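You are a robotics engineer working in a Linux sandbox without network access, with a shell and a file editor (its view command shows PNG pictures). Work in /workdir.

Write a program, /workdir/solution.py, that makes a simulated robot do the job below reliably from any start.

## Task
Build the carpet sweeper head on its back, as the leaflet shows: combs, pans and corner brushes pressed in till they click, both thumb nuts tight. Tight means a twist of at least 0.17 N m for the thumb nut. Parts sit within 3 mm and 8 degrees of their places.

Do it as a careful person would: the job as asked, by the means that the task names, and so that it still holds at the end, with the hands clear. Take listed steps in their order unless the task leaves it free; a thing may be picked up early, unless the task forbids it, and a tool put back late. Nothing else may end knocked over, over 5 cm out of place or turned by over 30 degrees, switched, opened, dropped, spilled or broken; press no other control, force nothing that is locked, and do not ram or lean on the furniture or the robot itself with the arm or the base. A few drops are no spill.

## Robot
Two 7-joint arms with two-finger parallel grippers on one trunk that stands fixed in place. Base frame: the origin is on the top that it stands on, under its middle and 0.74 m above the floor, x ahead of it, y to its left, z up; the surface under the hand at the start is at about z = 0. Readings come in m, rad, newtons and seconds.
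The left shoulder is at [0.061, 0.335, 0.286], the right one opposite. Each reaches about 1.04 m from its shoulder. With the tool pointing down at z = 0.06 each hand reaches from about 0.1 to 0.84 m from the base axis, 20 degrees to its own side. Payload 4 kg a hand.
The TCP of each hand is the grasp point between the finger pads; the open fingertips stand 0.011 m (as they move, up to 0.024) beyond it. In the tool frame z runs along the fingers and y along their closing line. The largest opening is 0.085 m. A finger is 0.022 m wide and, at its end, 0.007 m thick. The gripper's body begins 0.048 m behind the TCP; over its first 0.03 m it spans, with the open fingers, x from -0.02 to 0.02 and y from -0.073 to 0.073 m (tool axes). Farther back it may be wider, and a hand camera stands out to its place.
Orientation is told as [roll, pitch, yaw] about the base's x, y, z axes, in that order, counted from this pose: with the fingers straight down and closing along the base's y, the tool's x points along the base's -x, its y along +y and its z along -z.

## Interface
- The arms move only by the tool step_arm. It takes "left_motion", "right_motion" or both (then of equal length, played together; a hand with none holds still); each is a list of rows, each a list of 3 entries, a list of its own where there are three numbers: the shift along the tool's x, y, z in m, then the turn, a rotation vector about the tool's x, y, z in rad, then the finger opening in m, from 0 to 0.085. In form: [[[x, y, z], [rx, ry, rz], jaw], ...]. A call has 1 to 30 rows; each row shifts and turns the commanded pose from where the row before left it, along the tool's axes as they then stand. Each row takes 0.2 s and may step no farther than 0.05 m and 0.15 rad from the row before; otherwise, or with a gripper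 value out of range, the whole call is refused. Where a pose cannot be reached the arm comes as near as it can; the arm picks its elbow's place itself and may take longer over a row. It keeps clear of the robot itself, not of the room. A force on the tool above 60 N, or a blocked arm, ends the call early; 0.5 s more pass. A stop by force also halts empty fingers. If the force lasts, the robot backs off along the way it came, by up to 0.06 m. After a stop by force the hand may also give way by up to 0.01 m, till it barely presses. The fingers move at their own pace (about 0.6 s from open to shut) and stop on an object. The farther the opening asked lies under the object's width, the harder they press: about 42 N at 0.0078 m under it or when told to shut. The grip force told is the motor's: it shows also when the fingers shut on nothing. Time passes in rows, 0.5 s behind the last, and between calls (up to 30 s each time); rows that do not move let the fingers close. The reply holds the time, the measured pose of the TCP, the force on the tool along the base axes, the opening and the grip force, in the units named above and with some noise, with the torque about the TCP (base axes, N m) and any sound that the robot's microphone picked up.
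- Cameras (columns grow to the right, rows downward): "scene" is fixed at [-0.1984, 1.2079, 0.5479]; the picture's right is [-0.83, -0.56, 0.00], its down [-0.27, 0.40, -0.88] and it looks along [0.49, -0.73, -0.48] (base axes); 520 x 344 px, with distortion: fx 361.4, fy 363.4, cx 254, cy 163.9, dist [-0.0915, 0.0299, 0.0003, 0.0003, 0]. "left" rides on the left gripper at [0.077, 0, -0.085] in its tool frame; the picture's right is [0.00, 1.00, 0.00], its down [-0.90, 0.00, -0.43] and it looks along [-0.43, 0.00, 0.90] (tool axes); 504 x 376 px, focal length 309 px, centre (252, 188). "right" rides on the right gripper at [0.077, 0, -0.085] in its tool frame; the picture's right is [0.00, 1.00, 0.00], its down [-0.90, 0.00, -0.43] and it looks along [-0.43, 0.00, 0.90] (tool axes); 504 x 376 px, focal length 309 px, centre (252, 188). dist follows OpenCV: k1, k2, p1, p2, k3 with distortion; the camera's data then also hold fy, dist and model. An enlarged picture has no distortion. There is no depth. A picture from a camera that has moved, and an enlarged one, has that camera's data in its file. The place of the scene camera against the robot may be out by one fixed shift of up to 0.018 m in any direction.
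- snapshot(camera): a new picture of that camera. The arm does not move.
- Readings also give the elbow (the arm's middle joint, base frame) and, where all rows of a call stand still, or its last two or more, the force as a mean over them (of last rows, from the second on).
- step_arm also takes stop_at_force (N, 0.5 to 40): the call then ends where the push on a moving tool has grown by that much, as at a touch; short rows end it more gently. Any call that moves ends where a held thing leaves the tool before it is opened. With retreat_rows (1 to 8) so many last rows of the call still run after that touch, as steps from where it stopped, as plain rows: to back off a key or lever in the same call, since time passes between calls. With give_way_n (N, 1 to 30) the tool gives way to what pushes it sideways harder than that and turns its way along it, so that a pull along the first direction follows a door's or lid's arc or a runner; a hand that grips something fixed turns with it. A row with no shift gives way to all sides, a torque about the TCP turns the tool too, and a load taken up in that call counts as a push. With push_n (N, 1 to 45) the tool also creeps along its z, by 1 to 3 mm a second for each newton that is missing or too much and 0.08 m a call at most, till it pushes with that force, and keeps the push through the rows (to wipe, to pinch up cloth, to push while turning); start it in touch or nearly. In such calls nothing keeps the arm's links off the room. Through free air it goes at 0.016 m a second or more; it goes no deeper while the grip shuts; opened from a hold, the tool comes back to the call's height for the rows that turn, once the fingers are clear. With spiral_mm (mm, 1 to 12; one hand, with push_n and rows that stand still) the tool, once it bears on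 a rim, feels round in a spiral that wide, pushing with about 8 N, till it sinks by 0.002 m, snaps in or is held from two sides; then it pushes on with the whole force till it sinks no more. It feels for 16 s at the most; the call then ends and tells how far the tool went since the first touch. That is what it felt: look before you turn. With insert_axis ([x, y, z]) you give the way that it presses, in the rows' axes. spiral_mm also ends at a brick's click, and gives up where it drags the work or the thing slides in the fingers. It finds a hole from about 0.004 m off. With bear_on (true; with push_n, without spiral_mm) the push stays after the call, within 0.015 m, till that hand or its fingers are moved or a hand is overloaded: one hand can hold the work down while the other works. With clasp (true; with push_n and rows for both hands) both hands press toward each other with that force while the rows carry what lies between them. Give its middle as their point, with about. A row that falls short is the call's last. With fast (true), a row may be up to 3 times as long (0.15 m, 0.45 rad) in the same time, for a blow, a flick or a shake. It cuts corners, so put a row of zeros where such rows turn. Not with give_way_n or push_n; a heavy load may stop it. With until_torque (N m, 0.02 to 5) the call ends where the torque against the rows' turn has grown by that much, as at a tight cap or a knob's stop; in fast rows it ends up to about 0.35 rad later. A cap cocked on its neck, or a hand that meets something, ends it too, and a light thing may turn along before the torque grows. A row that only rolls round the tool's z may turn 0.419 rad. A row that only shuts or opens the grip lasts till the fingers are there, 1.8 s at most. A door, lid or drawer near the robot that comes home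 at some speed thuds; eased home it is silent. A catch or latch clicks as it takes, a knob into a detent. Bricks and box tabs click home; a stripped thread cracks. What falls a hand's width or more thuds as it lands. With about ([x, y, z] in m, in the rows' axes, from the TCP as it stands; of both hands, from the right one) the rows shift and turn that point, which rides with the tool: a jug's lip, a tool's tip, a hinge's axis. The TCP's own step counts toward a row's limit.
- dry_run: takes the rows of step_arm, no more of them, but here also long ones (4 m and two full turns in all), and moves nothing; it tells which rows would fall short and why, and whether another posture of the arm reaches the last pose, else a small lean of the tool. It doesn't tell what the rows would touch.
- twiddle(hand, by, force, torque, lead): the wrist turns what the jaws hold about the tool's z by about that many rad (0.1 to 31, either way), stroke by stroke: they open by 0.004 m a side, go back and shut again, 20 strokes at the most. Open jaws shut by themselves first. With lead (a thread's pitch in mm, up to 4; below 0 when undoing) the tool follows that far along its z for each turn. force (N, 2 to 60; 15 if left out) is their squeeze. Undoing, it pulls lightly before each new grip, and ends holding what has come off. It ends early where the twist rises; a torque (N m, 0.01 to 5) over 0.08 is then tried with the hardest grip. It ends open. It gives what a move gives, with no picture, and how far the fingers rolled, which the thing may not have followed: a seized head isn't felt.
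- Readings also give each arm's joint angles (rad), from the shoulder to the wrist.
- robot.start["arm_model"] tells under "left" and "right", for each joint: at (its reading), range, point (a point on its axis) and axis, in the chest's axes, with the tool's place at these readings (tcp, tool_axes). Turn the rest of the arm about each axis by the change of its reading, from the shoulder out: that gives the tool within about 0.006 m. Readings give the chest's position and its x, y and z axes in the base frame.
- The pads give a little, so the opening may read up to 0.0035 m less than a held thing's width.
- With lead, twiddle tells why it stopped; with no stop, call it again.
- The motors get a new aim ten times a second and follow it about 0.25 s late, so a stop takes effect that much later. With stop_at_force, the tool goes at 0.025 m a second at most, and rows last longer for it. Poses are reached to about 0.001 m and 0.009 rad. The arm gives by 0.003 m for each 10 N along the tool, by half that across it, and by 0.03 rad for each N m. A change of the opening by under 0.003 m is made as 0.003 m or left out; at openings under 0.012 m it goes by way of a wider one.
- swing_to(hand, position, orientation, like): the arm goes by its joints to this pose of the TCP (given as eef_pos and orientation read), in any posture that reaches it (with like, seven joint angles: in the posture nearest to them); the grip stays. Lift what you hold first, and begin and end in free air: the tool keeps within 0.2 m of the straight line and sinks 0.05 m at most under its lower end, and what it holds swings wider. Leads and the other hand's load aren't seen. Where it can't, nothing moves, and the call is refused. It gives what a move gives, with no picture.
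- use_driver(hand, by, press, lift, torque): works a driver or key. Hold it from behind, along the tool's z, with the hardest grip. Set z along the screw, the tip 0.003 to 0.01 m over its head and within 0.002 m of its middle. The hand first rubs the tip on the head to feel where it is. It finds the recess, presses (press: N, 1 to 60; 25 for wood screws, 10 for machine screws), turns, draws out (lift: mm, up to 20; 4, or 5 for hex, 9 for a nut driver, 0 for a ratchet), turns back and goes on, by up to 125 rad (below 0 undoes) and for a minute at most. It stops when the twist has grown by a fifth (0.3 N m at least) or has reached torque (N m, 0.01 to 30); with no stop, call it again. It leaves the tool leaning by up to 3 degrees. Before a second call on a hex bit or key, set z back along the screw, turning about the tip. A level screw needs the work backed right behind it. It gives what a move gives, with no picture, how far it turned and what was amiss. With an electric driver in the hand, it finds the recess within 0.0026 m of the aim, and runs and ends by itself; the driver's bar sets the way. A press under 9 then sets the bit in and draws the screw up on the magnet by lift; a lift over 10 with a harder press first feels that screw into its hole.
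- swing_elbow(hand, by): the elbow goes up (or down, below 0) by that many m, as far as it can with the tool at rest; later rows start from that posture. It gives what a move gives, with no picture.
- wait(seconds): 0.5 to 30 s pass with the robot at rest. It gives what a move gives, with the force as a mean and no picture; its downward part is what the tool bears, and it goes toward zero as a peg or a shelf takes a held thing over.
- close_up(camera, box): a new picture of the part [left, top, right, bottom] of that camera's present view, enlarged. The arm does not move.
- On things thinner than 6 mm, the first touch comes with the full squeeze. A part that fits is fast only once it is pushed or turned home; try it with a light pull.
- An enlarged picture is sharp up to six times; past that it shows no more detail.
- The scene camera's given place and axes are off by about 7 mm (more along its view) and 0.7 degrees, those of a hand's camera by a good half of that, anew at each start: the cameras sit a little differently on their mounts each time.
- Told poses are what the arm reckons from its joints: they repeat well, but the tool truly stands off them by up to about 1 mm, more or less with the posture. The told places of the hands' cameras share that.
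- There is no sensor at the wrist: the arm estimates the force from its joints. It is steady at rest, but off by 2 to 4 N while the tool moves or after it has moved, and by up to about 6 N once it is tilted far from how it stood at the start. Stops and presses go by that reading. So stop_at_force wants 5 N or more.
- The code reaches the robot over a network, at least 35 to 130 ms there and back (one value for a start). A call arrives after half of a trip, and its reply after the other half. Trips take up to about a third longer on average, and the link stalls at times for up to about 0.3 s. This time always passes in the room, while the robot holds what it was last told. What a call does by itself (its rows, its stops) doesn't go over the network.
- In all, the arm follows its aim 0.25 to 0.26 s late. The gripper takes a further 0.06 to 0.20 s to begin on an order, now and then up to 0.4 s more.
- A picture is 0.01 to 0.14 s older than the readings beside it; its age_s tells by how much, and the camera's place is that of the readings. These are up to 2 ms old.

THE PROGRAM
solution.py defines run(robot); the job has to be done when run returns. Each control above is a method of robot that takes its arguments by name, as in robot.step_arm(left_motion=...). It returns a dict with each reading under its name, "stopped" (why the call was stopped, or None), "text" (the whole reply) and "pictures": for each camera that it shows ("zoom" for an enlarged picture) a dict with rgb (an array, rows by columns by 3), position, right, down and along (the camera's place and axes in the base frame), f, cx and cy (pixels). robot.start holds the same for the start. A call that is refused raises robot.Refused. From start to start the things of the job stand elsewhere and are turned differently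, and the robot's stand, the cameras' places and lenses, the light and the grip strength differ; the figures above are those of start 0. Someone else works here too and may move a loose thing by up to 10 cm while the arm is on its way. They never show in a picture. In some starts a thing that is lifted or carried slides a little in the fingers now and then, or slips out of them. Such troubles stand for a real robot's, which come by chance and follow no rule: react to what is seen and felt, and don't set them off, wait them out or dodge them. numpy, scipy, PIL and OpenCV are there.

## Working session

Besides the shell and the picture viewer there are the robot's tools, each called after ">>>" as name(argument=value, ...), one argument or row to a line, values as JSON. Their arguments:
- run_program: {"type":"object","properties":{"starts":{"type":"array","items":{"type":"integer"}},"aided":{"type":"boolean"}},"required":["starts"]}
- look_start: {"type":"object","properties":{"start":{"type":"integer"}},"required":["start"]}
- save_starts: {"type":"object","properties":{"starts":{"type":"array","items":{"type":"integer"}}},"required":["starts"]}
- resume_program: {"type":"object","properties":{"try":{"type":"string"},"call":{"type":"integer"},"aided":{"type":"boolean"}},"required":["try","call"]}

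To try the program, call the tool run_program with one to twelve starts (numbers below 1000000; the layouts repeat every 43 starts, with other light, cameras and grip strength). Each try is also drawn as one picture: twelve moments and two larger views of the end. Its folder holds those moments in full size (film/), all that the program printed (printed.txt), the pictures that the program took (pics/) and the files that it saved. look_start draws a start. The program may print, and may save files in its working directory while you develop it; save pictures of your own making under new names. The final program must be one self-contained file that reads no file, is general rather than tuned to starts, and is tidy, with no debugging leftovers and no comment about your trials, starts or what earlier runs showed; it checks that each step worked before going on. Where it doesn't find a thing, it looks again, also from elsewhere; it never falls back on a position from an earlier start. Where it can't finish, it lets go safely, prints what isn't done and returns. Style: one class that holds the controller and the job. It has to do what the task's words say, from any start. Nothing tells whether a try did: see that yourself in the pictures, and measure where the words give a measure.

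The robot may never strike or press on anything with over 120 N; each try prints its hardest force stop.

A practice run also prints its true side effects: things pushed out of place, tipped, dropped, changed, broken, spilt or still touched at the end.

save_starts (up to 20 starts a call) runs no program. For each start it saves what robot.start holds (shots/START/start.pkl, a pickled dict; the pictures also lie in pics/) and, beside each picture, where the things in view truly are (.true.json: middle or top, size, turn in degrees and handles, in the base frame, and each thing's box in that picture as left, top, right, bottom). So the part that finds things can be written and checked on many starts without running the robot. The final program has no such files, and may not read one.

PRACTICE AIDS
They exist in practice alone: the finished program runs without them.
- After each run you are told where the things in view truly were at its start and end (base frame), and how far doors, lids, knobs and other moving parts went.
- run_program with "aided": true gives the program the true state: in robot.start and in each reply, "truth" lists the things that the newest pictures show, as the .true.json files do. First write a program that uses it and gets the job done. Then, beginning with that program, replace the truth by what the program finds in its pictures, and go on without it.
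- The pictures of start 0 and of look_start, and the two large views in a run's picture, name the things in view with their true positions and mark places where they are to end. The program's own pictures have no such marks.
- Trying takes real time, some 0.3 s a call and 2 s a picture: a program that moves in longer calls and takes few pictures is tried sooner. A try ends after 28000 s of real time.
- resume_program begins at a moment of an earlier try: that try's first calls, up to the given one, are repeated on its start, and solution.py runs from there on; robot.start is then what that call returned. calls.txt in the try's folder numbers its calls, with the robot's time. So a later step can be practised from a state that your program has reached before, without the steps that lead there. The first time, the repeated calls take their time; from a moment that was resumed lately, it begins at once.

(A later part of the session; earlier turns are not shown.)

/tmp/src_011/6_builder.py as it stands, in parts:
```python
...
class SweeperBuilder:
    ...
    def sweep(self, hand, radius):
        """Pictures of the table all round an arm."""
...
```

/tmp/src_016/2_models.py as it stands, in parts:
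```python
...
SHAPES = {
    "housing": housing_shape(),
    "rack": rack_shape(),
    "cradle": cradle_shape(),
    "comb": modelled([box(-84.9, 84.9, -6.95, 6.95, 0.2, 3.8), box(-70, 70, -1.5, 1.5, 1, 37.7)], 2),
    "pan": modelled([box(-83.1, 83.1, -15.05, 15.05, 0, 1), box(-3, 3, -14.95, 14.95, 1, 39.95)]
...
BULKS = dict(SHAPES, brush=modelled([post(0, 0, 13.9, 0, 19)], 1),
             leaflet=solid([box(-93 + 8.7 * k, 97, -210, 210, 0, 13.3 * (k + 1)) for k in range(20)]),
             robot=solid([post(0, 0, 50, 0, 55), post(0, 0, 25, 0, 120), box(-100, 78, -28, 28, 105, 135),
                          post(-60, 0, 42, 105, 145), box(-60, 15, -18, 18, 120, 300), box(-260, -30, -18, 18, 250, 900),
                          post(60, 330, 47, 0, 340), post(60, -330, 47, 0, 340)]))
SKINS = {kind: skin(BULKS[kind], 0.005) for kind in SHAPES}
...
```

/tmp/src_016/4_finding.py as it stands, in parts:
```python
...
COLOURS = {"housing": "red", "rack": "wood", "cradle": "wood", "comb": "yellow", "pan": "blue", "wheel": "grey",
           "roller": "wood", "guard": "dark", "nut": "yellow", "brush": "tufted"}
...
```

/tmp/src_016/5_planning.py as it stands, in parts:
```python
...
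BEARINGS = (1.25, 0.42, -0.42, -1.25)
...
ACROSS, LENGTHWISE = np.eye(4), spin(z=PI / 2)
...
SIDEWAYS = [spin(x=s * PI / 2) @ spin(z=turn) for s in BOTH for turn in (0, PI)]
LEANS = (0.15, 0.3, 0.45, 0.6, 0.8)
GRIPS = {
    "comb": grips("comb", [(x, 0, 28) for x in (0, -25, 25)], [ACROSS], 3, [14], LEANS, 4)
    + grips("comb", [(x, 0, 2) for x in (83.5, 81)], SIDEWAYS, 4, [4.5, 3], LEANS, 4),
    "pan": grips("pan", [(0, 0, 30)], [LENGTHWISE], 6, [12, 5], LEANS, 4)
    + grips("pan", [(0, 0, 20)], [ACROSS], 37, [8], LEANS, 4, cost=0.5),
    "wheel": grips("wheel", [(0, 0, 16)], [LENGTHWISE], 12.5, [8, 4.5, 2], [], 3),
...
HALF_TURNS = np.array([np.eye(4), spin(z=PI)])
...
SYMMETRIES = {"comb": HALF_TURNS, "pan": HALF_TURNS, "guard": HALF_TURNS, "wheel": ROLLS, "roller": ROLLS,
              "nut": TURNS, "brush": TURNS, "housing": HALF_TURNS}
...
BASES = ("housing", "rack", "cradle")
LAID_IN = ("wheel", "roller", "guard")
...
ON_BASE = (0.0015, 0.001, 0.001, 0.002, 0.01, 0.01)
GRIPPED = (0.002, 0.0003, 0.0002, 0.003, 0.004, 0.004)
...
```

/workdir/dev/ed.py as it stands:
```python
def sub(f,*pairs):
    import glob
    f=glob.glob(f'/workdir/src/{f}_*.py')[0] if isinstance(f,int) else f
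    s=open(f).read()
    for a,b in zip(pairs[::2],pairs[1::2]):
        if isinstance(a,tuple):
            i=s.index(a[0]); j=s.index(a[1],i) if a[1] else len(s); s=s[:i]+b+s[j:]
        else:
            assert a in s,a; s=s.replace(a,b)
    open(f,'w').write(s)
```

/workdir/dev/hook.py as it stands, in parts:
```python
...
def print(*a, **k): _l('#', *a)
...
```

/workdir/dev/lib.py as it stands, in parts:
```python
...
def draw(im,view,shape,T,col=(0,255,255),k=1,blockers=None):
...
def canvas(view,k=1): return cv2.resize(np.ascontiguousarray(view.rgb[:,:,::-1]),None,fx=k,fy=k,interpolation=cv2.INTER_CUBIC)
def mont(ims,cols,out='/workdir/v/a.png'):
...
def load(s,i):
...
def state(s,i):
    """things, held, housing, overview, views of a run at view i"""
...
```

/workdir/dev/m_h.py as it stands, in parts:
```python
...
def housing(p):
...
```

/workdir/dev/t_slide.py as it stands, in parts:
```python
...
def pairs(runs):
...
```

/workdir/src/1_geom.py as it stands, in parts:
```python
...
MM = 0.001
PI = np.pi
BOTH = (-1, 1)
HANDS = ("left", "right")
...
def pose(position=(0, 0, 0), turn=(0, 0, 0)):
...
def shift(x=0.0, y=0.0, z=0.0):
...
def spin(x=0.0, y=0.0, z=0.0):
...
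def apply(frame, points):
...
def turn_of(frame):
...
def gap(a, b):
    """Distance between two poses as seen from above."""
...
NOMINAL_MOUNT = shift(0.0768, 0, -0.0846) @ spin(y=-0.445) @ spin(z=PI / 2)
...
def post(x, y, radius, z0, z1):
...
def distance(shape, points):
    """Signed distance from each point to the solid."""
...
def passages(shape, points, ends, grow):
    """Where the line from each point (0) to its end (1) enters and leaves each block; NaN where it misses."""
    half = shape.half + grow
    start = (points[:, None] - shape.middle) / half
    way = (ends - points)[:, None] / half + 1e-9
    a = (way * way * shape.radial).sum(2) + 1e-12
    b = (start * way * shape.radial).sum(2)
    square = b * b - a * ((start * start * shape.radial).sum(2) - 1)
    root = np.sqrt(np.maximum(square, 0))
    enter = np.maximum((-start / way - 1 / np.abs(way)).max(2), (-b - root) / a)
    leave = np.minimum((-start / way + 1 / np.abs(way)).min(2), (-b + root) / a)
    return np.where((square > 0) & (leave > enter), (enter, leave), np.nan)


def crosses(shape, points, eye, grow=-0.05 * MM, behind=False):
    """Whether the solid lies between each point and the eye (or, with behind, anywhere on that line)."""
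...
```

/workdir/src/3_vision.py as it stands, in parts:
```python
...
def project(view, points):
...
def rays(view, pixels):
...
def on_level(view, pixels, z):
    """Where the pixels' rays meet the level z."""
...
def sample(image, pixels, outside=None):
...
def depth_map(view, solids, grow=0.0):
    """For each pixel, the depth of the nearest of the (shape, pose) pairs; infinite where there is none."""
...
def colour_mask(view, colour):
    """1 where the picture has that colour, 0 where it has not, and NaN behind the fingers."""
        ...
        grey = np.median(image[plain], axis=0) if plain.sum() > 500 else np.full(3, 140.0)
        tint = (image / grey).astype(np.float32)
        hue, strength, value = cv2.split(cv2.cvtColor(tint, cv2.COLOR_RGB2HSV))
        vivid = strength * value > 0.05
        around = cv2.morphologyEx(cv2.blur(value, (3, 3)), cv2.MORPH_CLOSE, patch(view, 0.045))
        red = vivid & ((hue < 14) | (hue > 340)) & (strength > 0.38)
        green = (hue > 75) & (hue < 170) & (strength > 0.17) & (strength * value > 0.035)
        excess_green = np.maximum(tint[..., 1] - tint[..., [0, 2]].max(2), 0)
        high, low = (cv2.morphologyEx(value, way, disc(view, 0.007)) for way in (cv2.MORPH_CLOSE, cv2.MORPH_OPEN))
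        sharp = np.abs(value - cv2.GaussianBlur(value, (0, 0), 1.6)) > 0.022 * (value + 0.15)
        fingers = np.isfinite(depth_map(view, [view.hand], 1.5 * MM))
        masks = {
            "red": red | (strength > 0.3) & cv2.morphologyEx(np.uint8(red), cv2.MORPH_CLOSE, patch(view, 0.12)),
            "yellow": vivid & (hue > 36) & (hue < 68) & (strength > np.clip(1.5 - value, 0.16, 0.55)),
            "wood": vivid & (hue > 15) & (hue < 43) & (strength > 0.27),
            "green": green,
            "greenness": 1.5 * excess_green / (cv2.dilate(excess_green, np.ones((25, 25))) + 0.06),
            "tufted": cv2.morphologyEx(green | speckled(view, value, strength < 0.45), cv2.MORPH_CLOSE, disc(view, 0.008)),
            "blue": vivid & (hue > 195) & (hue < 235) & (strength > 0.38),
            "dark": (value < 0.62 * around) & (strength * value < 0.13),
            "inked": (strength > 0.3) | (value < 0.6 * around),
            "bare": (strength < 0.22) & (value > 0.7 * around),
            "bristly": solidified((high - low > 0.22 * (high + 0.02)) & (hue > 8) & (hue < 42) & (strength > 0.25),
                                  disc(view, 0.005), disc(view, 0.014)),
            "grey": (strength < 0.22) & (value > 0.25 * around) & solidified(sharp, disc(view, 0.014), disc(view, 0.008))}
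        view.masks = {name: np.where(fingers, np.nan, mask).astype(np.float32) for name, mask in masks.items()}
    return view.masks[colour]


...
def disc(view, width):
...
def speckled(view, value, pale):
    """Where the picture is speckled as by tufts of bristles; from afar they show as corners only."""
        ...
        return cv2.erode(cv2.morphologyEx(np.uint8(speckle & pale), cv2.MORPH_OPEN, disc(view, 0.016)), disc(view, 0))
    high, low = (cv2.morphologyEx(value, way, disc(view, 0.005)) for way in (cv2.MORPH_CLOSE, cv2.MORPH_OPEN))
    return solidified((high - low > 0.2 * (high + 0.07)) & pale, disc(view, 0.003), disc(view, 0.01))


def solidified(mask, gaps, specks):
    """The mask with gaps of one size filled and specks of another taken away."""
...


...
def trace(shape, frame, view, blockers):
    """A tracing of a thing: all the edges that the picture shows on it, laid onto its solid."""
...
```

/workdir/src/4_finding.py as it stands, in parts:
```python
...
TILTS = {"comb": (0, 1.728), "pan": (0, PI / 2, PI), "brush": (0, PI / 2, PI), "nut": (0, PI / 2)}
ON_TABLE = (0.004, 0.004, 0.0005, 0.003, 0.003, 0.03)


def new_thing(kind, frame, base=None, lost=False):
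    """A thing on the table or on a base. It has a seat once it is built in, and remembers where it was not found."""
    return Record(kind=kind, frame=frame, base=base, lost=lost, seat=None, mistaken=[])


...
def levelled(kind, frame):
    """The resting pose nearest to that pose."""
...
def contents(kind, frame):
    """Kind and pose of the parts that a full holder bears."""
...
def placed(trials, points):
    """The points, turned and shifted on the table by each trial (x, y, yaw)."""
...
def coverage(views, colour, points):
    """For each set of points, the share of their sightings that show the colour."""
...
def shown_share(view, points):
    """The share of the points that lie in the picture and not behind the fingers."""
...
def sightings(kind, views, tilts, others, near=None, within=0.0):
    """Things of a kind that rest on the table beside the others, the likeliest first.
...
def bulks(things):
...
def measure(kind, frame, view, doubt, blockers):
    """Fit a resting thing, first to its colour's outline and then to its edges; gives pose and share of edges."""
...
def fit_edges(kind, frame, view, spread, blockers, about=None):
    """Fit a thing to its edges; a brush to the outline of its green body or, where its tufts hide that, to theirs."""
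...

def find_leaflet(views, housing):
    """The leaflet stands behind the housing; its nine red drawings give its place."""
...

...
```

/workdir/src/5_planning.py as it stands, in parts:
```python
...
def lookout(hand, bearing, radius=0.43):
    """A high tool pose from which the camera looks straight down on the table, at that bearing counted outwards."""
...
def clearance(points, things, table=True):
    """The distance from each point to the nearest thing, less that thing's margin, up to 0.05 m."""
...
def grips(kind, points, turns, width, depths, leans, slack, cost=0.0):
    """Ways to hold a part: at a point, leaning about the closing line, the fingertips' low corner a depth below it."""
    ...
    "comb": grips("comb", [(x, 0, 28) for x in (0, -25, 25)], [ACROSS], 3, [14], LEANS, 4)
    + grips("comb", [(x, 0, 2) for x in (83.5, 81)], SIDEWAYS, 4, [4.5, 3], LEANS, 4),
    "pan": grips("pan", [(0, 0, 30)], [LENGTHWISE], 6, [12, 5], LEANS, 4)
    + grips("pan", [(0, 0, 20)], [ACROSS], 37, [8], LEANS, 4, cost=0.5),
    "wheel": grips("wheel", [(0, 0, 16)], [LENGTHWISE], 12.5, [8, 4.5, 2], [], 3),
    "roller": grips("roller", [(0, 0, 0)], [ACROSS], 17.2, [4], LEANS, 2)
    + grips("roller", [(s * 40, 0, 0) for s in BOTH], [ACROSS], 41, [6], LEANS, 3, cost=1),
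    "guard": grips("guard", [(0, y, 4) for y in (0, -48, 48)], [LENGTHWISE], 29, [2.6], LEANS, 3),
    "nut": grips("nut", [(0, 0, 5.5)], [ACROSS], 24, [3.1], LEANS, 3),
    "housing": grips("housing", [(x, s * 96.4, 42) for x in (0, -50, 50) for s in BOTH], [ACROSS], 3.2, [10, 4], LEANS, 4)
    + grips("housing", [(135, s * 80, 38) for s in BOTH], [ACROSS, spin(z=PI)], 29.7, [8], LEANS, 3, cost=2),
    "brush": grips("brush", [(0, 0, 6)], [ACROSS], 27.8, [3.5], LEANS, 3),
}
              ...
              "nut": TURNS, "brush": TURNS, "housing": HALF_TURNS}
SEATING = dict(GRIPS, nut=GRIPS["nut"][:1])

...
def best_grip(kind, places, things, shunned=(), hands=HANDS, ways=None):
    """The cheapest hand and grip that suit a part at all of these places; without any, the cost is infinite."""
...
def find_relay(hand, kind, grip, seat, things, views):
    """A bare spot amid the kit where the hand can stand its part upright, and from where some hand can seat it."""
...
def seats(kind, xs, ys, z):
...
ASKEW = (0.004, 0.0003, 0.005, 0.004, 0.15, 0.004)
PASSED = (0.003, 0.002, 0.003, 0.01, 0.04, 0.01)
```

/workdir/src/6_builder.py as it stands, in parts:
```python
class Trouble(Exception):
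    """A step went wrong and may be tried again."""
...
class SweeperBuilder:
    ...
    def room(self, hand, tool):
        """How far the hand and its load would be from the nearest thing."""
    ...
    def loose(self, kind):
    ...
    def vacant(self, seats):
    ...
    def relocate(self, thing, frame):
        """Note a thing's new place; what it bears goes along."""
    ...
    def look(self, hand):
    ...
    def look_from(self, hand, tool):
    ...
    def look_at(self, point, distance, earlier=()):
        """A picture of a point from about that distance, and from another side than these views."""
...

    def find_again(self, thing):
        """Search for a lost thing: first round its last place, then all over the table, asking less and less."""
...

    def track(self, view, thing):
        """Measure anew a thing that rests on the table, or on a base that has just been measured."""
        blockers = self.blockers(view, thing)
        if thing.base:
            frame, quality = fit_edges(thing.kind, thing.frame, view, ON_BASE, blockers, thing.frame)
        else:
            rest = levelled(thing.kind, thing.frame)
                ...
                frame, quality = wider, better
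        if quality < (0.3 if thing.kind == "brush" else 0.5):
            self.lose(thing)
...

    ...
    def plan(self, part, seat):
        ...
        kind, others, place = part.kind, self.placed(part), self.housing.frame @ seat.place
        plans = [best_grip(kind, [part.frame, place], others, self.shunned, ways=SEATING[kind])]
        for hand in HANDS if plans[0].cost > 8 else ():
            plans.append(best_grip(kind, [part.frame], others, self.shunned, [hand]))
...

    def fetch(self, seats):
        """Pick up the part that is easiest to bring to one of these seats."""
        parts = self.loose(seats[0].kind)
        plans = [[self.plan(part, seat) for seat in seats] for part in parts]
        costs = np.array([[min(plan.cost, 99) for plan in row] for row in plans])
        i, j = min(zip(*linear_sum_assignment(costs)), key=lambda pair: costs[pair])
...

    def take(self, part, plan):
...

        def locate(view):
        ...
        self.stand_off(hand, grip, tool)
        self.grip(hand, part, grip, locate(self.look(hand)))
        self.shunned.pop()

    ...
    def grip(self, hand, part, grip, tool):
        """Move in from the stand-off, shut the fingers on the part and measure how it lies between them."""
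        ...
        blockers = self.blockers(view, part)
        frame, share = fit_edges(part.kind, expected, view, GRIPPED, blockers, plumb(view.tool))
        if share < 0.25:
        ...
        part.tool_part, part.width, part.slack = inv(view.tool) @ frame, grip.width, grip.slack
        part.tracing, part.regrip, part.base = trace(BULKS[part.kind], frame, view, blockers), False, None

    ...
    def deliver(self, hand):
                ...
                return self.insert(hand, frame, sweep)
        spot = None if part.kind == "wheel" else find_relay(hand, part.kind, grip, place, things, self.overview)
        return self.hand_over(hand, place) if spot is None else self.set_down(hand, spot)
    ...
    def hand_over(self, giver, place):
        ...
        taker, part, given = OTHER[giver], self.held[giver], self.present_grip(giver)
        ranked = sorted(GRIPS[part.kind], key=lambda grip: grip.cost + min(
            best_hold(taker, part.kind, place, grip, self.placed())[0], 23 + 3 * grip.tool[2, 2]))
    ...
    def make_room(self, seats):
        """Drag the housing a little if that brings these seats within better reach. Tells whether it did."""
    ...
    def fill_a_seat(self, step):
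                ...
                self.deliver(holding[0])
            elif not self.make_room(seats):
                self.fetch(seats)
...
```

View /workdir/v/a.png

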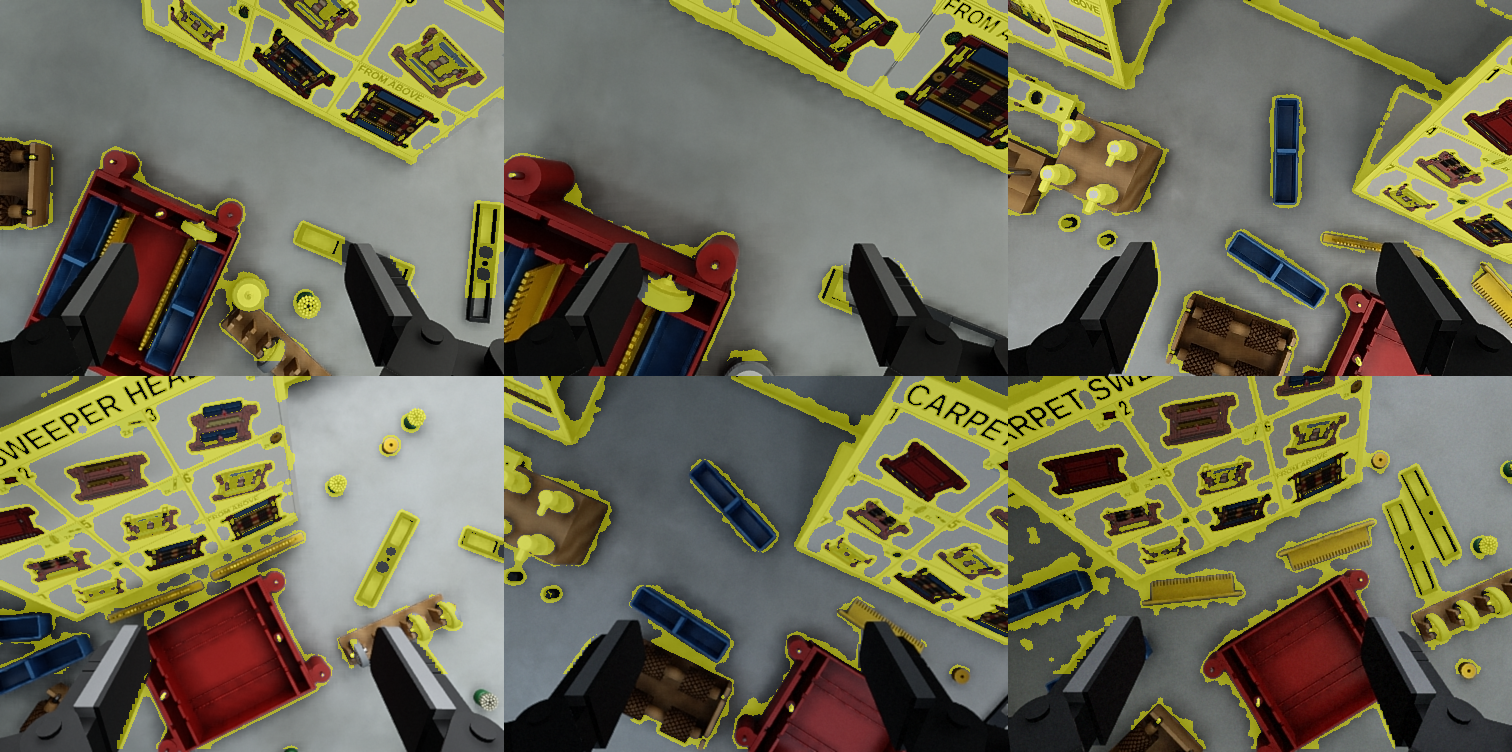

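```bash
cd /workdir && cat > /tmp/e2.py <<'EOF'
exec(open('/workdir/dev/ed.py').read())
sub(3,
'''        high, low = (cv2.morphologyEx(value, way, disc(view, 0.007)) for way in (cv2.MORPH_CLOSE, cv2.MORPH_OPEN))
        sharp = np.abs(value - cv2.GaussianBlur(value, (0, 0), 1.6)) > 0.022 * (value + 0.15)
''','',
('''            "bristly": solid''','''        view.masks = {'''),
'''            "bristly": solidified(mottled(value, disc(view, 0.007), 0.22, 0.02) & (hue > 8) & (hue < 42) & (strength > 0.25),
                                  disc(view, 0.005), disc(view, 0.014)),
            "grey": solidified(edged(view, value) & (strength < 0.22) & (value > 0.25 * around), disc(view, 0), disc(view, 0.007))}
''',
('''    high, low = (cv2.morphologyEx(value, way, disc(view, 0.005))''','''def solidified'''),
'''    return solidified(mottled(value, disc(view, 0.005), 0.2, 0.07) & pale, disc(view, 0.003), disc(view, 0.01))


def mottled(value, grain, contrast, floor):
    """Where light and dark alternate within the size of that grain."""
    high, low = (cv2.morphologyEx(value, way, grain) for way in (cv2.MORPH_CLOSE, cv2.MORPH_OPEN))
    return high - low > contrast * (high + floor)


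def edged(view, value):
    """Where sharp edges lie close together, as they do on a wheel but not on the table of the same colour."""
    detail = np.abs(value - cv2.GaussianBlur(value, (0, 0), 1.6))
    sharp = detail > np.maximum(0.022 * (value + 0.15), 5 * np.percentile(detail, 35))
    return cv2.erode(solidified(sharp, disc(view, 0.014), disc(view, 0.008)), np.ones((3, 3)))


''')
sub(4,
'''ON_TABLE = (0.004, 0.004, 0.0005, 0.003, 0.003, 0.03)
''','''ALIKE = {"comb": ("nut",), "nut": ("comb",), "wheel": ("guard", "brush"), "guard": ("wheel", "roller")}
ON_TABLE = (0.004, 0.004, 0.0005, 0.003, 0.003, 0.03)
PROPPED = (0.002, 0.002, 0.002, 0.05, 0.05, 0.05)
''',
'''    """A thing on the table or on a base. It has a seat once it is built in, and remembers where it was not found."""
    return Record(kind=kind, frame=frame, base=base, lost=lost, seat=None, mistaken=[])''',
'''    """A thing on the table, on a base, or propped anyhow. It has a seat once built in, and knows where it was missed."""
    return Record(kind=kind, frame=frame, base=base, lost=lost, propped=False, seat=None, mistaken=[])''',
'''def find_leaflet(''',
'''def evidence(kind, view, things):
    """What a picture shows of that kind's colour beside the known things, in blobs, and how far these things are."""
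    alike = [thing for thing in things if thing.kind not in SHAPES or thing.kind in (kind, *ALIKE.get(kind, ()))]
    mask = np.where(np.isfinite(depth_map(view, bulks(alike), 0.002)), np.nan, colour_mask(view, COLOURS[kind]))
    count, labels = cv2.connectedComponents(solidified(mask == 1, disc(view, 0.004), disc(view, 0)))
    size = np.sort(SHAPES[kind].high - SHAPES[kind].low)
    blobs = [np.argwhere(labels == label)[:, ::-1] for label in range(1, count)]
    blobs = [blob for blob in blobs if len(blob) * (view.camera[2, 3] / view.f) ** 2 > 0.1 * size[0] * size[2]]
    return Record(view=view, mask=mask, blobs=blobs, depth=np.minimum(depth_map(view, bulks(things), -0.001), 9),
                  outside=cv2.distanceTransform(np.uint8(mask == 0), cv2.DIST_L2, 3))


def blob_near(seen, point, reach):
    """The pixels of those blobs whose middles lie about within reach of a point."""
    eye = seen.view.camera[:3, 3]
    away = np.array([norm(blob.mean(0) - project(seen.view, point)) * norm(point - eye) / seen.view.f for blob in seen.blobs])
    return np.vstack([np.zeros((0, 2))] + [blob for blob, far in zip(seen.blobs, away) if far < reach])


def misfit(kind, frames, seen, blob, tolerance):
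    """For each pose, how much of the part would show where its colour doesn't, plus how much of the blob is left over."""
    view, cloud = seen.view, SHAPES[kind].filling
    points = cloud @ frames[:, :3, :3].transpose(0, 2, 1) + frames[:, None, :3, 3]
    pixels, depth = project(view, points).astype(np.float32), (points - view.camera[:3, 3]) @ view.camera[:3, 2]
    scale = depth.mean(1, keepdims=True) / view.f / tolerance
    astray = sample(seen.outside, pixels, outside=0) * (depth < sample(seen.depth, pixels)) * scale
    some = blob[::1 + len(blob) // 50].astype(np.float32)
    spare = np.sqrt(np.maximum(((pixels ** 2).sum(2)[..., None] - 2 * pixels @ some.T).min(1) + (some ** 2).sum(1), 0)) * scale
    return (2 * (astray / (1 + astray)).mean(1) + (spare / (3 + spare)).sum(1) / max(1, len(some))
            + np.maximum(0.001 - points[..., 2].min(1), 0) / (10 * tolerance))


def outlined(kind, sights, starts, rounds):
    """From these poses, narrow down on the one at which a part best covers the blobs; sights are (evidence, blob) pairs."""
    random, shape = np.random.default_rng(4), SHAPES[kind]
    middle, frames = shift(*shape.filling.mean(0)), starts
    extent = norm(np.cross(np.eye(3)[:, None], shape.filling - middle[:3, 3]), axis=2).max(1)
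    for step in 0.0008 * 1.45 ** np.arange(rounds)[::-1]:
        costs = sum(misfit(kind, frames, *sight, 2 * step) for sight in sights)
        frames = frames[np.argsort(costs)[:3 + int(2500 * step)]]
        noise = np.tile(np.eye(4), (400, 1, 1))
        noise[:, :3, :3] = Rotation.from_rotvec(random.normal(size=(400, 3)) * step / extent).as_matrix()
        noise[:, :3, 3] = random.normal(size=(400, 3)) * 0.6 * step
        frames = np.r_[frames, random.choice(frames, 400) @ middle @ noise @ inv(middle)]
    return frames[0]


def first_guesses(kind, point):
    """Poses of a part around a point, half of them nearly level."""
    random, shape = np.random.default_rng(5), SHAPES[kind]
    angles = random.uniform(-PI, PI, (2000, 3))
    angles[:1000, :2] = np.round(angles[:1000, :2] * (2 / PI, 0.3)) * PI / 2
    frames = np.tile(np.eye(4), (len(angles), 1, 1))
    frames[:, :3, :3] = Rotation.from_euler("xyz", angles).as_matrix()
    frames[:, :3, 3] = point + random.normal(size=angles.shape) * (0.2 * shape.radius, 0.2 * shape.radius, 0.015)
    return frames @ shift(*-shape.filling.mean(0))


def agreement(kind, frame, sights):
    """How well a part at that pose and the blobs cover each other, from 0 to 1."""
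    shares, shape = [], SHAPES[kind]
    for seen, blob in sights:
        view, points = seen.view, apply(frame, shape.filling)
        pixels, eye = project(view, points)[None], view.camera[:3, 3]
        shown = (points - eye) @ view.camera[:3, 2] < sample(seen.depth, pixels)[0]
        inside = sample(seen.mask.astype(np.float32), pixels, outside=np.nan)[0, shown]
        ends = apply(inv(frame), eye + rays(view, blob[::1 + len(blob) // 200]))
        explained = crosses(BULKS[kind], ends, apply(inv(frame), eye), 0.0015)
        shares.append((np.nansum(inside) / max(15, np.isfinite(inside).sum()), explained.sum() / max(1, len(ends))))
    return np.mean(shares, axis=0).prod()


def strays(kind, view, things):
    """Places where a picture may show a part of that kind that is none of the things, each with its likelihood."""
    seen = evidence(kind, view, things)
    for blob in sorted(seen.blobs, key=len, reverse=True)[:8]:
        point = on_level(view, blob, 0.025).mean(0)
        sights = [(seen, blob_near(seen, point, 0.1 if kind == "roller" else 0.002))]
        frame = outlined(kind, sights, first_guesses(kind, point)[::2], 6)
        yield Record(point=point, quality=agreement(kind, frame, sights))


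def identify(kind, views, point, things, niches):
    """The pose of a part near a point, from close pictures: lying on the table, in one of the niches, or propped."""
    shape, middle = SHAPES[kind], shift(*SHAPES[kind].filling.mean(0))
    sights = [(seen, blob_near(seen, point, shape.radius + 0.012)) for seen in (evidence(kind, view, things) for view in views)]
    found = outlined(kind, sights, first_guesses(kind, point), 9)
    options = []
    for turn in QUARTER_TURNS[kind]:
        frame = outlined(kind, sights, (found @ middle @ turn @ inv(middle))[None], 5)
        frame = max(frame @ FLIPS[kind], key=lambda flipped: flipped[2, 2])
        flat = min((levelled(kind, same) for same in frame @ SYMMETRIES[kind]), key=lambda flat: apart(kind, flat, frame))
        options += [Record(frame=frame, base=None, propped=True, spread=PROPPED)]
        options += [Record(frame=flat, base=None, propped=False, spread=ON_TABLE)] * (apart(kind, flat, frame) < 0.008)
    options += [Record(frame=frame, base=base, propped=False, spread=np.divide(PROPPED, 20)) for base, frame in niches
                if gap(frame, found) < 0.02]
    for option in options:
        for _, view in product(range(2), views):
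            option.frame = fit_edges(kind, option.frame, view, option.spread, [view.hand] + bulks(things))[0]
        edges = [fit_edges(kind, option.frame, view, np.divide(PROPPED, 4), [view.hand] + bulks(things))[1] for view in views]
        option.quality = (np.mean(np.nan_to_num(edges)) + agreement(kind, option.frame, sights)) / 2
        option.rank = option.quality + 0.02 * option.frame[2, 2] - 0.06 * option.propped + right_way_up(kind, option.frame, views)
    return max(options, key=lambda option: option.rank)


def apart(kind, a, b):
    """How far a part at one pose stands out from itself at another."""
    return distance(BULKS[kind], apply(inv(a) @ b, SKINS[kind][::7])).max()


def right_way_up(kind, frame, views):
    """A bonus for a brush whose body lies where the green is; it shows mostly green only from below."""
    if kind != "brush":
        return 0
    filling = SHAPES[kind].filling
    body, tufts = (coverage(views, "green", apply(frame, filling[side * (filling[:, 2] - 0.01) > 0])[None])[0] for side in BOTH)
    return 0.3 * (body - tufts + frame[2, 2] * (0.65 - (body + tufts) / 2))


def find_leaflet(''')
sub(5,
'''SEATING = dict''','''FLIPS = {kind: np.array([np.eye(4)] + [shift(z=shape.high[2] + shape.low[2]) @ spin(x=PI)] * (kind in ("guard", "nut")))
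         for kind, shape in SHAPES.items()}
ABOUT_X = [spin(x=turn) for turn in PI / 2 * np.arange(4)]
QUARTER_TURNS = {"comb": ABOUT_X, "pan": ABOUT_X, "guard": [np.eye(4)], "roller": [np.eye(4)], "nut": [np.eye(4), spin(x=PI / 2), spin(y=PI / 2)],
                 "wheel": [np.eye(4), spin(y=PI / 2), spin(z=PI / 2)], "brush": ABOUT_X + [spin(y=s * PI / 2) for s in BOTH]}
SEATING = dict''')
EOF
python3 /tmp/e2.py && cat > dev/t_id.py <<'EOF'
# t_id.py RUN kind wideview closeviews... : run strays/identify offline
exec(open('/workdir/dev/lib.py').read())
run,kind=sys.argv[1:3]; ids=list(map(int,sys.argv[3:])); S=state(run,ids[0]); T=[t for t in S.things if not (t.lost or t.base and t.base.lost)]
for t in T: t.propped=False
t0=time.time(); C=sorted(strays(kind,S.view,T),key=lambda c:-c.quality); print([(np.round(c.point*1e3),round(c.quality,2)) for c in C],time.time()-t0)
V=[load(run,i) for i in ids[1:]]; t0=time.time()
o=identify(kind,V,C[0].point,T,[]); print(o.frame[:3,3]*1e3,o.frame[2,:3],o.propped,o.quality,time.time()-t0)
ims=[]
for v in V:
    im=canvas(v); e=evidence(kind,v,T); m=e.mask==1; im[m]=(im[m]*.7+(70,0,70)).astype('u1'); draw(im,v,SHAPES[kind],o.frame); ims.append(im)
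mont(ims,3)
EOF
export OMP_NUM_THREADS=1; python3 dev/t_id.py 016_start0 wheel 51 51; python3 dev/t_id.py 016_start6 brush 98 98; grep -l "DROP comb" runs/016_*/log.txt
```

```text
[(array([365., 381.,  25.]), np.float64(1.0)), (array([487., 195.,  25.]), np.float64(1.0)), (array([261., 436.,  25.]), np.float64(0.93)), (array([490., 170.,  25.]), np.float64(0.89)), (array([331., 633.,  25.]), np.float64(0.7))] 0.5055084228515625
[(array([  86., -144.,   25.]), np.float64(0.94))] 0.21083545684814453
runs/016_start0/log.txt
runs/016_start11/log.txt/workdir/src/1_geom.py:116: RuntimeWarning: divide by zero encountered in divide
  start = (points[:, None] - shape.middle) / half
/workdir/src/1_geom.py:117: RuntimeWarning: divide by zero encountered in divide
  way = (ends - points)[:, None] / half + 1e-9
/workdir/src/1_geom.py:118: RuntimeWarning: invalid value encountered in multiply
  a = (way * way * shape.radial).sum(2) + 1e-12
/workdir/src/1_geom.py:119: RuntimeWarning: invalid value encountered in multiply
  b = (start * way * shape.radial).sum(2)
/workdir/src/1_geom.py:120: RuntimeWarning: invalid value encountered in multiply
  square = b * b - a * ((start * start * shape.radial).sum(2) - 1)
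/workdir/src/1_geom.py:122: RuntimeWarning: invalid value encountered in divide
  enter = np.maximum((-start / way - 1 / np.abs(way)).max(2), (-b - root) / a)
/workdir/src/1_geom.py:123: RuntimeWarning: invalid value encountered in divide
  leave = np.minimum((-start / way + 1 / np.abs(way)).min(2), (-b + root) / a)
Traceback (most recent call last):
  File "/workdir/dev/t_id.py", line 7, in <module>
    o=identify(kind,V,C[0].point,T,[]); print(o.frame[:3,3]*1e3,o.frame[2,:3],o.propped,o.quality,time.time()-t0)
  File "/workdir/src/4_finding.py", line 264, in identify
    options += [Record(frame=flat, base=None, propped=False, spread=ON_TABLE)] * (apart(kind, flat, frame) < 0.008)
               ~~~~~~~~~~~~~~~~~~~~~~~~~~~~~~~~~~~~~~~~~~~~~~~~~~~~~~~~~~~~~~~~^~~~~~~~~~~~~~~~~~~~~~~~~~~~~~~~~~~~
TypeError: can't multiply sequence by non-int of type 'numpy.bool'
/workdir/src/1_geom.py:116: RuntimeWarning: divide by zero encountered in divide
  start = (points[:, None] - shape.middle) / half
/workdir/src/1_geom.py:117: RuntimeWarning: divide by zero encountered in divide
  way = (ends - points)[:, None] / half + 1e-9
/workdir/src/1_geom.py:118: RuntimeWarning: invalid value encountered in multiply
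  a = (way * way * shape.radial).sum(2) + 1e-12
/workdir/src/1_geom.py:119: RuntimeWarning: invalid value encountered in multiply
  b = (start * way * shape.radial).sum(2)
/workdir/src/1_geom.py:120: RuntimeWarning: invalid value encountered in multiply
  square = b * b - a * ((start * start * shape.radial).sum(2) - 1)
/workdir/src/1_geom.py:122: RuntimeWarning: invalid value encountered in divide
  enter = np.maximum((-start / way - 1 / np.abs(way)).max(2), (-b - root) / a)
/workdir/src/1_geom.py:123: RuntimeWarning: invalid value encountered in divide
  leave = np.minimum((-start / way + 1 / np.abs(way)).min(2), (-b + root) / a)
Traceback (most recent call last):
  File "/workdir/dev/t_id.py", line 7, in <module>
    o=identify(kind,V,C[0].point,T,[]); print(o.frame[:3,3]*1e3,o.frame[2,:3],o.propped,o.quality,time.time()-t0)
  File "/workdir/src/4_finding.py", line 264, in identify
    options += [Record(frame=flat, base=None, propped=False, spread=ON_TABLE)] * (apart(kind, flat, frame) < 0.008)
               ~~~~~~~~~~~~~~~~~~~~~~~~~~~~~~~~~~~~~~~~~~~~~~~~~~~~~~~~~~~~~~~~^~~~~~~~~~~~~~~~~~~~~~~~~~~~~~~~~~~~
TypeError: can't multiply sequence by non-int of type 'numpy.bool'
```

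```bash
cd /workdir && cat > /tmp/e3.py <<'EOF'
exec(open('/workdir/dev/ed.py').read())
sub(1,"    half = shape.half + grow\n","    half = np.maximum(shape.half + grow, 0.1 * MM)\n")
sub(4,
'''        options += [Record(frame=frame, base=None, propped=True, spread=PROPPED)]
        options += [Record(frame=flat, base=None, propped=False, spread=ON_TABLE)] * (apart(kind, flat, frame) < 0.008)
    options += [Record(frame=frame, base=base, propped=False, spread=np.divide(PROPPED, 20)) for base, frame in niches
                if gap(frame, found) < 0.02]
''','''        options += [new_thing(kind, frame, propped=True)] + [new_thing(kind, flat)] * int(apart(kind, flat, frame) < 0.008)
    options += [niche for niche in niches if gap(niche.frame, found) < 0.02]
''',
'''            option.frame = fit_edges(kind, option.frame, view, option.spread, [view.hand] + bulks(things))[0]
''','''            spread = np.divide(PROPPED, 20) if option.base else PROPPED if option.propped else ON_TABLE
            option.frame = fit_edges(kind, option.frame, view, spread, [view.hand] + bulks(things))[0]
''',
'''def new_thing(kind, frame, base=None, lost=False):''','''def new_thing(kind, frame, base=None, seat=None, lost=False, propped=False):''',
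'''lost=lost, propped=False, seat=None, mistaken=[])''','''seat=seat, lost=lost, propped=propped, mistaken=[])''',
'''        shares.append((np.nansum(inside) / max(15, np.isfinite(inside).sum()), explained''','''        shares.append((np.nansum(inside) / max(15, np.isfinite(inside).sum(), 0.7 * len(inside)), explained''',
'''        yield Record(point=point, quality=agreement(kind, frame, sights))''',
'''        edges = fit_edges(kind, frame, view, np.multiply(PROPPED, 2), [view.hand] + bulks(things))[1]
        yield Record(frame=pose(point), quality=(np.nan_to_num(edges) + agreement(kind, frame, sights)) / 2)''')
sub(5,
'''    + grips("comb", [(x, 0, 2) for x in (83.5, 81)], SIDEWAYS, 4, [4.5, 3], LEANS, 4),''',
'''    + grips("comb", [(x, 0, 2) for x in (83.5, 81)], SIDEWAYS, 4, [4.5, 3], LEANS, 4)
    + grips("comb", [(x, 0, 19) for x in (-55, 55)], SIDEWAYS, 37.5, [3, 0.5], LEANS[1::2], 4, cost=2)
    + grips("comb", [(x, 0, 2) for x in (-55, 55)], [spin(x=PI)], 13.9, [4], LEANS[1::2], 4, cost=2),''',
'''    + grips("pan", [(0, 0, 20)], [ACROSS], 37, [8], LEANS, 4, cost=0.5),''',
'''    + grips("pan", [(0, 0, 20)], [ACROSS], 37, [8], LEANS, 4, cost=0.5)
    + grips("pan", [(x, 0, 16.2) for x in (-60, 60)], SIDEWAYS, 32.4, [4], LEANS[1::2], 4, cost=2)
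    + grips("pan", [(x, 0, 8) for x in (-60, 60)], [spin(x=PI)], 33, [6], LEANS[1::2], 4, cost=2),''',
'''    "wheel": grips("wheel", [(0, 0, 16)], [LENGTHWISE], 12.5, [8, 4.5, 2], [], 3),''',
'''    "wheel": grips("wheel", [(0, 0, 16)], [LENGTHWISE], 12.5, [8, 4.5, 2], [], 3)
    + grips("wheel", [(0, 0, 0)], [spin(y=PI / 2)], 46.4, [4], (0.5, 0.8), 4, cost=3),''',
'''    "guard": grips("guard", [(0, y, 4) for y in (0, -48, 48)], [LENGTHWISE], 29, [2.6], LEANS, 3),''',
'''    "guard": grips("guard", [(0, y, 4) for y in (0, -48, 48)], [LENGTHWISE], 29, [2.6], LEANS, 3)
    + grips("guard", [(0, y, 4) for y in (-55, 55)], [turn @ LENGTHWISE for turn in (spin(y=PI / 2), spin(y=-PI / 2))],
            7.6, [2], LEANS[1::2], 4, cost=2),''',
'''[ACROSS], 24, [3.1], LEANS, 3),''','''[ACROSS], 24, [3.1], LEANS + (1.05,), 3),''',
'''[ACROSS], 27.8, [3.5], LEANS, 3),''','''[ACROSS], 27.8, [3.5], LEANS + (1.05,), 3),''',
'''SEATING = dict(GRIPS, nut=GRIPS["nut"][:1])''',
'''SEATING = dict({kind: [grip for grip in ways if grip.cost < 2] for kind, ways in GRIPS.items()}, nut=GRIPS["nut"][:1])''',
'''PASSED = (''','''TUMBLED = (0.002, 0.001, 0.002, 0.03, 0.06, 0.03)
PASSED = (''')
sub(6,
('''    def find_again(self, thing):''','''    def track('''),
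'''    def sweep(self, point):
        """Pictures for a search: one round that point, then of the whole table from the nearest lookouts on."""
        yield self.look_at(point, 0.42)
        posts = [(hand, lookout(hand, bearing, radius)) for radius in (0.43, 0.66) for hand in HANDS for bearing in BEARINGS]
        for hand, tool in sorted(posts, key=lambda post: gap(post[1] @ NOMINAL_MOUNT, pose(point))):
            with suppress(Trouble):
                if self.room(hand, tool) > 0.02:
                    yield self.look_from(hand, tool)

    def find_again(self, thing):
        """Search for a lost thing, asking less of a match the longer it takes."""
        def merit(sighting):
            misses = sum(gap(sighting.frame, frame) < 0.01 for frame in thing.mistaken)
            return sighting.quality - 0.3 * gap(sighting.frame, thing.frame) - 0.07 * misses

        kind, found, examined = thing.kind, [], []
        for count, view in enumerate(self.sweep(thing.frame[:3, 3])):
            if kind in BASES:
                for sighting in sightings(kind, [view], [0], self.placed(), thing.frame, 1.0):
                    found.append(new_thing(kind, min(sighting.frame @ HALF_TURNS, key=lambda at: norm(turn_of(inv(at) @ thing.frame)))))
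                    found[-1].quality = sighting.quality
            else:
                fresh = [stray for stray in strays(kind, view, self.placed())
                         if merit(stray) > 0.3 and all(gap(stray.frame, frame) > 0.025 for frame in examined)]
                for stray in sorted(fresh, key=merit, reverse=True)[:2]:
                    if max(map(merit, found), default=0) < 0.6:
                        examined.append(stray.frame)
                        found.append(self.examine(kind, stray.frame[:3, 3]))
            best = max(found, key=merit, default=None)
            if best and merit(best) > 0.52 - 0.015 * count:
                thing.lost, thing.base, thing.seat, thing.propped = False, best.base, best.seat, best.propped
                return self.relocate(thing, best.frame)
        raise Trouble(f"the {kind} was not found")

    def examine(self, kind, point):
        """Look closely at a point from three sides, and tell how a part of that kind would lie there."""
        views, niches = [], []
        for _ in range(3):
            views.append(self.look_at(point, 0.25, views))
        for base in self.placed():
            if base.kind in BASES and clearance(point[None], [base], table=False)[0] < 0.05:
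                view = max(views, key=lambda view: shown_share(view, apply(base.frame, SHAPES[base.kind].filling)))
                frame, share = measure(base.kind, base.frame, view, 1, self.blockers(view, base))
                self.relocate(base, frame if share > 0.5 else base.frame)
                niches += [new_thing(kind, frame, base) for part, frame in contents(base.kind, base.frame) if part == kind]
        niches += [new_thing(kind, self.housing.frame @ seat.place, self.housing, seat)
                   for step in LEAFLET for seat in self.vacant(step) if seat.kind == kind and kind in LAID_IN]
        return identify(kind, views, point, self.placed(), niches)

''',
'''        """Measure anew a thing that rests on the table, or on a base that has just been measured."""
        blockers = self.blockers(view, thing)
        if thing.base:
            frame, quality = fit_edges(thing.kind, thing.frame, view, ON_BASE, blockers, thing.frame)
''','''        """Measure anew a thing that rests on the table, on a base that has just been measured, or anyhow."""
        blockers = self.blockers(view, thing)
        if thing.base:
            frame, quality = fit_edges(thing.kind, thing.frame, view, ON_BASE, blockers, thing.frame)
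        elif thing.propped:
            frame, quality = fit_edges(thing.kind, thing.frame, view, np.multiply(PROPPED, 0.6), blockers)
''',
'''        if quality < (0.3 if thing.kind == "brush" else 0.5):''','''        if quality < (0.3 if thing.kind == "brush" or thing.propped else 0.5):''',
'''        plans = [best_grip(kind, [part.frame, place], others, self.shunned, ways=SEATING[kind])]
''','''        plans = [best_grip(kind, [part.frame, place], others, self.shunned, ways=SEATING[kind])]
''',
'''        parts = self.loose(seats[0].kind)
        plans =''','''        parts = self.loose(seats[0].kind)
        parts = [part for part in parts if part.propped] or parts
        plans =''',
'''        self.grip(hand, part, grip, locate(self.look(hand)))
''','''        tool = locate(self.look(hand))
        tumbled = part.propped or part.frame[2, 2] < 0.9
        self.grip(hand, part, grip, tool)
        part.regrip = tumbled
''',
'''expected, view, GRIPPED, blockers''','''expected, view, TUMBLED if part.propped else GRIPPED, blockers''',
'''part.regrip, part.base = trace(BULKS[part.kind], frame, view, blockers), False, None''',
'''part.base = trace(BULKS[part.kind], frame, view, blockers), None
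        part.regrip = part.propped = False''',
'''        spot = None if part.kind == "wheel" else find_relay(''','''        spot = find_relay(''',
'''        ranked = sorted(GRIPS[part.kind],''','''        ranked = sorted(SEATING[part.kind],''',
'''            elif not self.make_room(seats):''','''            elif any(part.propped for part in self.loose(seats[0].kind)) or not self.make_room(seats):''')
EOF
python3 /tmp/e3.py && sed -i 's/np.round(c.point\*1e3)/np.round(c.frame[:3,3]*1e3)/; s/C\[0\].point/C[0].frame[:3,3]/' dev/t_id.py && export OMP_NUM_THREADS=1; python3 dev/t_id.py 016_start0 wheel 51 51; python3 dev/t_id.py 016_start6 brush 98 98; python3 dev/t_id.py 016_start0 comb 22 23 24 25; grep DROP runs/016_start11/log.txt;  python3 dev/t_id.py 016_start11 comb 12 13 14 15; python3 dev/t_plan.py 0 7 8 13 21 30 32 38
```

```text
[(array([261., 436.,  25.]), np.float64(0.86)), (array([365., 381.,  25.]), np.float64(0.78)), (array([487., 195.,  25.]), np.float64(0.62)), (array([331., 633.,  25.]), np.float64(0.62)), (array([490., 170.,  25.]), np.float64(0.5))] 0.696293830871582
[263.54 432.13  30.87] [-0.98  0.19  0.08] True 0.841023935206046 0.8714196681976318
[(array([  86., -144.,   25.]), np.float64(0.69))] 0.2378215789794922
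[  95.17 -145.14   13.82] [-0. -1.  0.] False 0.8795153911411983 1.116865634918213
[(array([366.,  61.,  25.]), np.float64(0.89)), (array([ 228., -216.,   25.]), np.float64(0.73)), (array([ 343., -309.,   25.]), np.float64(0.61)), (array([ 366., -214.,   25.]), np.float64(0.44))] 0.5181121826171875
[366.38  61.2   -0.19] [-0.  0.  1.] False 0.9679923067050558 3.2569315433502197
# DROP comb from [440.  40.  98.] {'centre': [0.431, 0.035, 0.005], 'yaw': -92.0, 'tilt': 99, 'size': [0.17, 0.014, 0.038]} view 12
[(array([433.,  34.,  25.]), np.float64(0.9))] 0.38657593727111816
[450.16  34.27   6.83] [-0.01  0.98 -0.17] True 0.9774622904975125 3.678612232208252
{'comb': 275, 'pan': 79, 'wheel': 8, 'roller': 29, 'guard': 53, 'nut': 13, 'housing': 176, 'brush': 13}
0 [0.21 0.58] comb:(XXX>l)(XXX~l) pan:(XXX>l)l wheel:llll roller:ll guard:ll nut:l/3.1 -/3.1  brush:ll-- 5s
7 [0.27 0.27] comb:r(l~r) pan:ll wheel:lrll roller:ll guard:ll nut:[shift [  1.36 -25.96] -0.0 r w3 c1.8](l>r)/2.9 l/3.1  brush:r--- 8s
8 [0.28 0.27] comb:(r~r)l pan:ll wheel:llrr roller:ll guard:lr nut:[shift [ 2.72 25.86] 0.0 r w3 c1.8](r>l)/2.9 r/2.6  brush:r--- 8s
13 [0.23 0.56] comb:(XXX~l)l pan:l4l wheel:llll roller:l- guard:ll nut:[shift [ 24.63 -31.52] 0.0 l w3 c1.8]l/3.1 l/2.9  brush:lr-- 8s
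21 [0.27 0.27] comb:(r~r)(r~r) pan:ll wheel:llrr roller:ll guard:lr nut:[shift [-3.17 25.81] -0.0 r w3 c1.8]l/3.1 r/3.1  brush:l--- 8s
30 [0.27 0.26] comb:rl pan:ll wheel:llrr roller:ll guard:lr nut:[shift [-0.91 12.97] -0.0 r w3 c1.8]l/2.6 r/2.9  brush:l--- 8s
32 [0.24 0.55] comb:l(l~l) pan:l3l wheel:llll roller:ll guard:ll nut:[shift [-12.61  22.74] -0.0 l w3 c1.8]l/2.6 l/3.1  brush:l--- 6s
38 [0.2  0.55] comb:(XXX>l)(XXX>l) pan:ll wheel:llll roller:ll guard:l3l nut:[shift [25.36 54.38] 0.0 l w3 c1.8]l/2.9 (r>l)/3.1  brush:l--- 8s
```

```bash
cd /workdir && cat > /tmp/e4.py <<'EOF'
exec(open('/workdir/dev/ed.py').read())
sub(4,
('''    shape, middle = SHAPES[kind], shift(*SHAPES[kind].filling.mean(0))''','''def apart('''),
'''    def refined(option, spread):
        for view in views * 2:
            option.frame = fit_edges(kind, option.frame, view, spread, [view.hand] + bulks(things))[0]
        edges = [fit_edges(kind, option.frame, view, np.divide(spread, 4), [view.hand] + bulks(things))[1] for view in views]
        option.quality = (np.mean(np.nan_to_num(edges)) + agreement(kind, option.frame, sights)) / 2
        option.rank = option.quality + 0.02 * option.frame[2, 2] - 0.06 * option.propped + right_way_up(kind, option.frame, views)
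        return option

    shape, middle, options = SHAPES[kind], shift(*SHAPES[kind].filling.mean(0)), []
    sights = [(seen, blob_near(seen, point, shape.radius + 0.012)) for seen in (evidence(kind, view, things) for view in views)]
    rough = outlined(kind, sights, first_guesses(kind, point), 9)
    for turn in QUARTER_TURNS[kind]:
        frame = outlined(kind, sights, (rough @ middle @ turn @ inv(middle))[None], 5)
        frame = max(frame @ FLIPS[kind], key=lambda flipped: flipped[2, 2])
        options.append(refined(new_thing(kind, frame, propped=True), np.multiply(PROPPED, 1.5)))
        flat = min((levelled(kind, same) for same in options[-1].frame @ SYMMETRIES[kind]),
                   key=lambda flat: apart(kind, flat, options[-1].frame))
        if apart(kind, flat, options[-1].frame) < 0.008:
            options.append(refined(new_thing(kind, flat), ON_TABLE))
    options += [refined(niche, np.divide(PROPPED, 10)) for niche in niches if gap(niche.frame, rough) < 0.02]
    return max(options, key=lambda option: option.rank)


''')
EOF
python3 /tmp/e4.py; export OMP_NUM_THREADS=1;  python3 dev/t_id.py 016_start11 comb 12 13 14 15
cat > /tmp/w.py <<'EOF'
exec(open('/workdir/dev/lib.py').read())
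for d in sorted(glob.glob('/workdir/runs/016_*')):
    S=state(os.path.basename(d),9); T=S.things; L=[t for t in T if t.kind=='leaflet'][0]; W=new_thing('wall',shift(x=L.frame[0,3])); o=''
    for p in T:
        if p.kind in GRIPS and p.kind!='housing':
            a=best_grip(p.kind,[p.frame],[t for t in T if t is not p]+[W]).cost
            if a>3: o+=f" {p.kind}:{a:.1f}/{best_grip(p.kind,[p.frame],[t for t in T if t is not p]).cost:.1f}"
    print(d[-11:],L.frame[:2,3],o)
EOF
python3 /tmp/w.py
```

```text
[(array([433.,  34.,  25.]), np.float64(0.9))] 0.36665964126586914
[449.94  34.24   7.13] [ 0.   -0.99 -0.15] False 0.9814772897913961 4.682433843612671
/016_start0 [0.62 0.52] 
/016_start1 [0.61 0.15] 
016_start10 [0.59 0.2 ] 
016_start11 [0.61 0.15] 
016_start13 [0.61 0.56] 
/016_start2 [0.59 0.27]  brush:inf/inf
016_start21 [0.61 0.26] 
/016_start3 [0.54 0.66] 
016_start38 [0.6  0.52] 
/016_start6 [0.59 0.27] 
/016_start8 [0.62 0.21]  brush:inf/inf
/016_start9 [0.61 0.25] 
```

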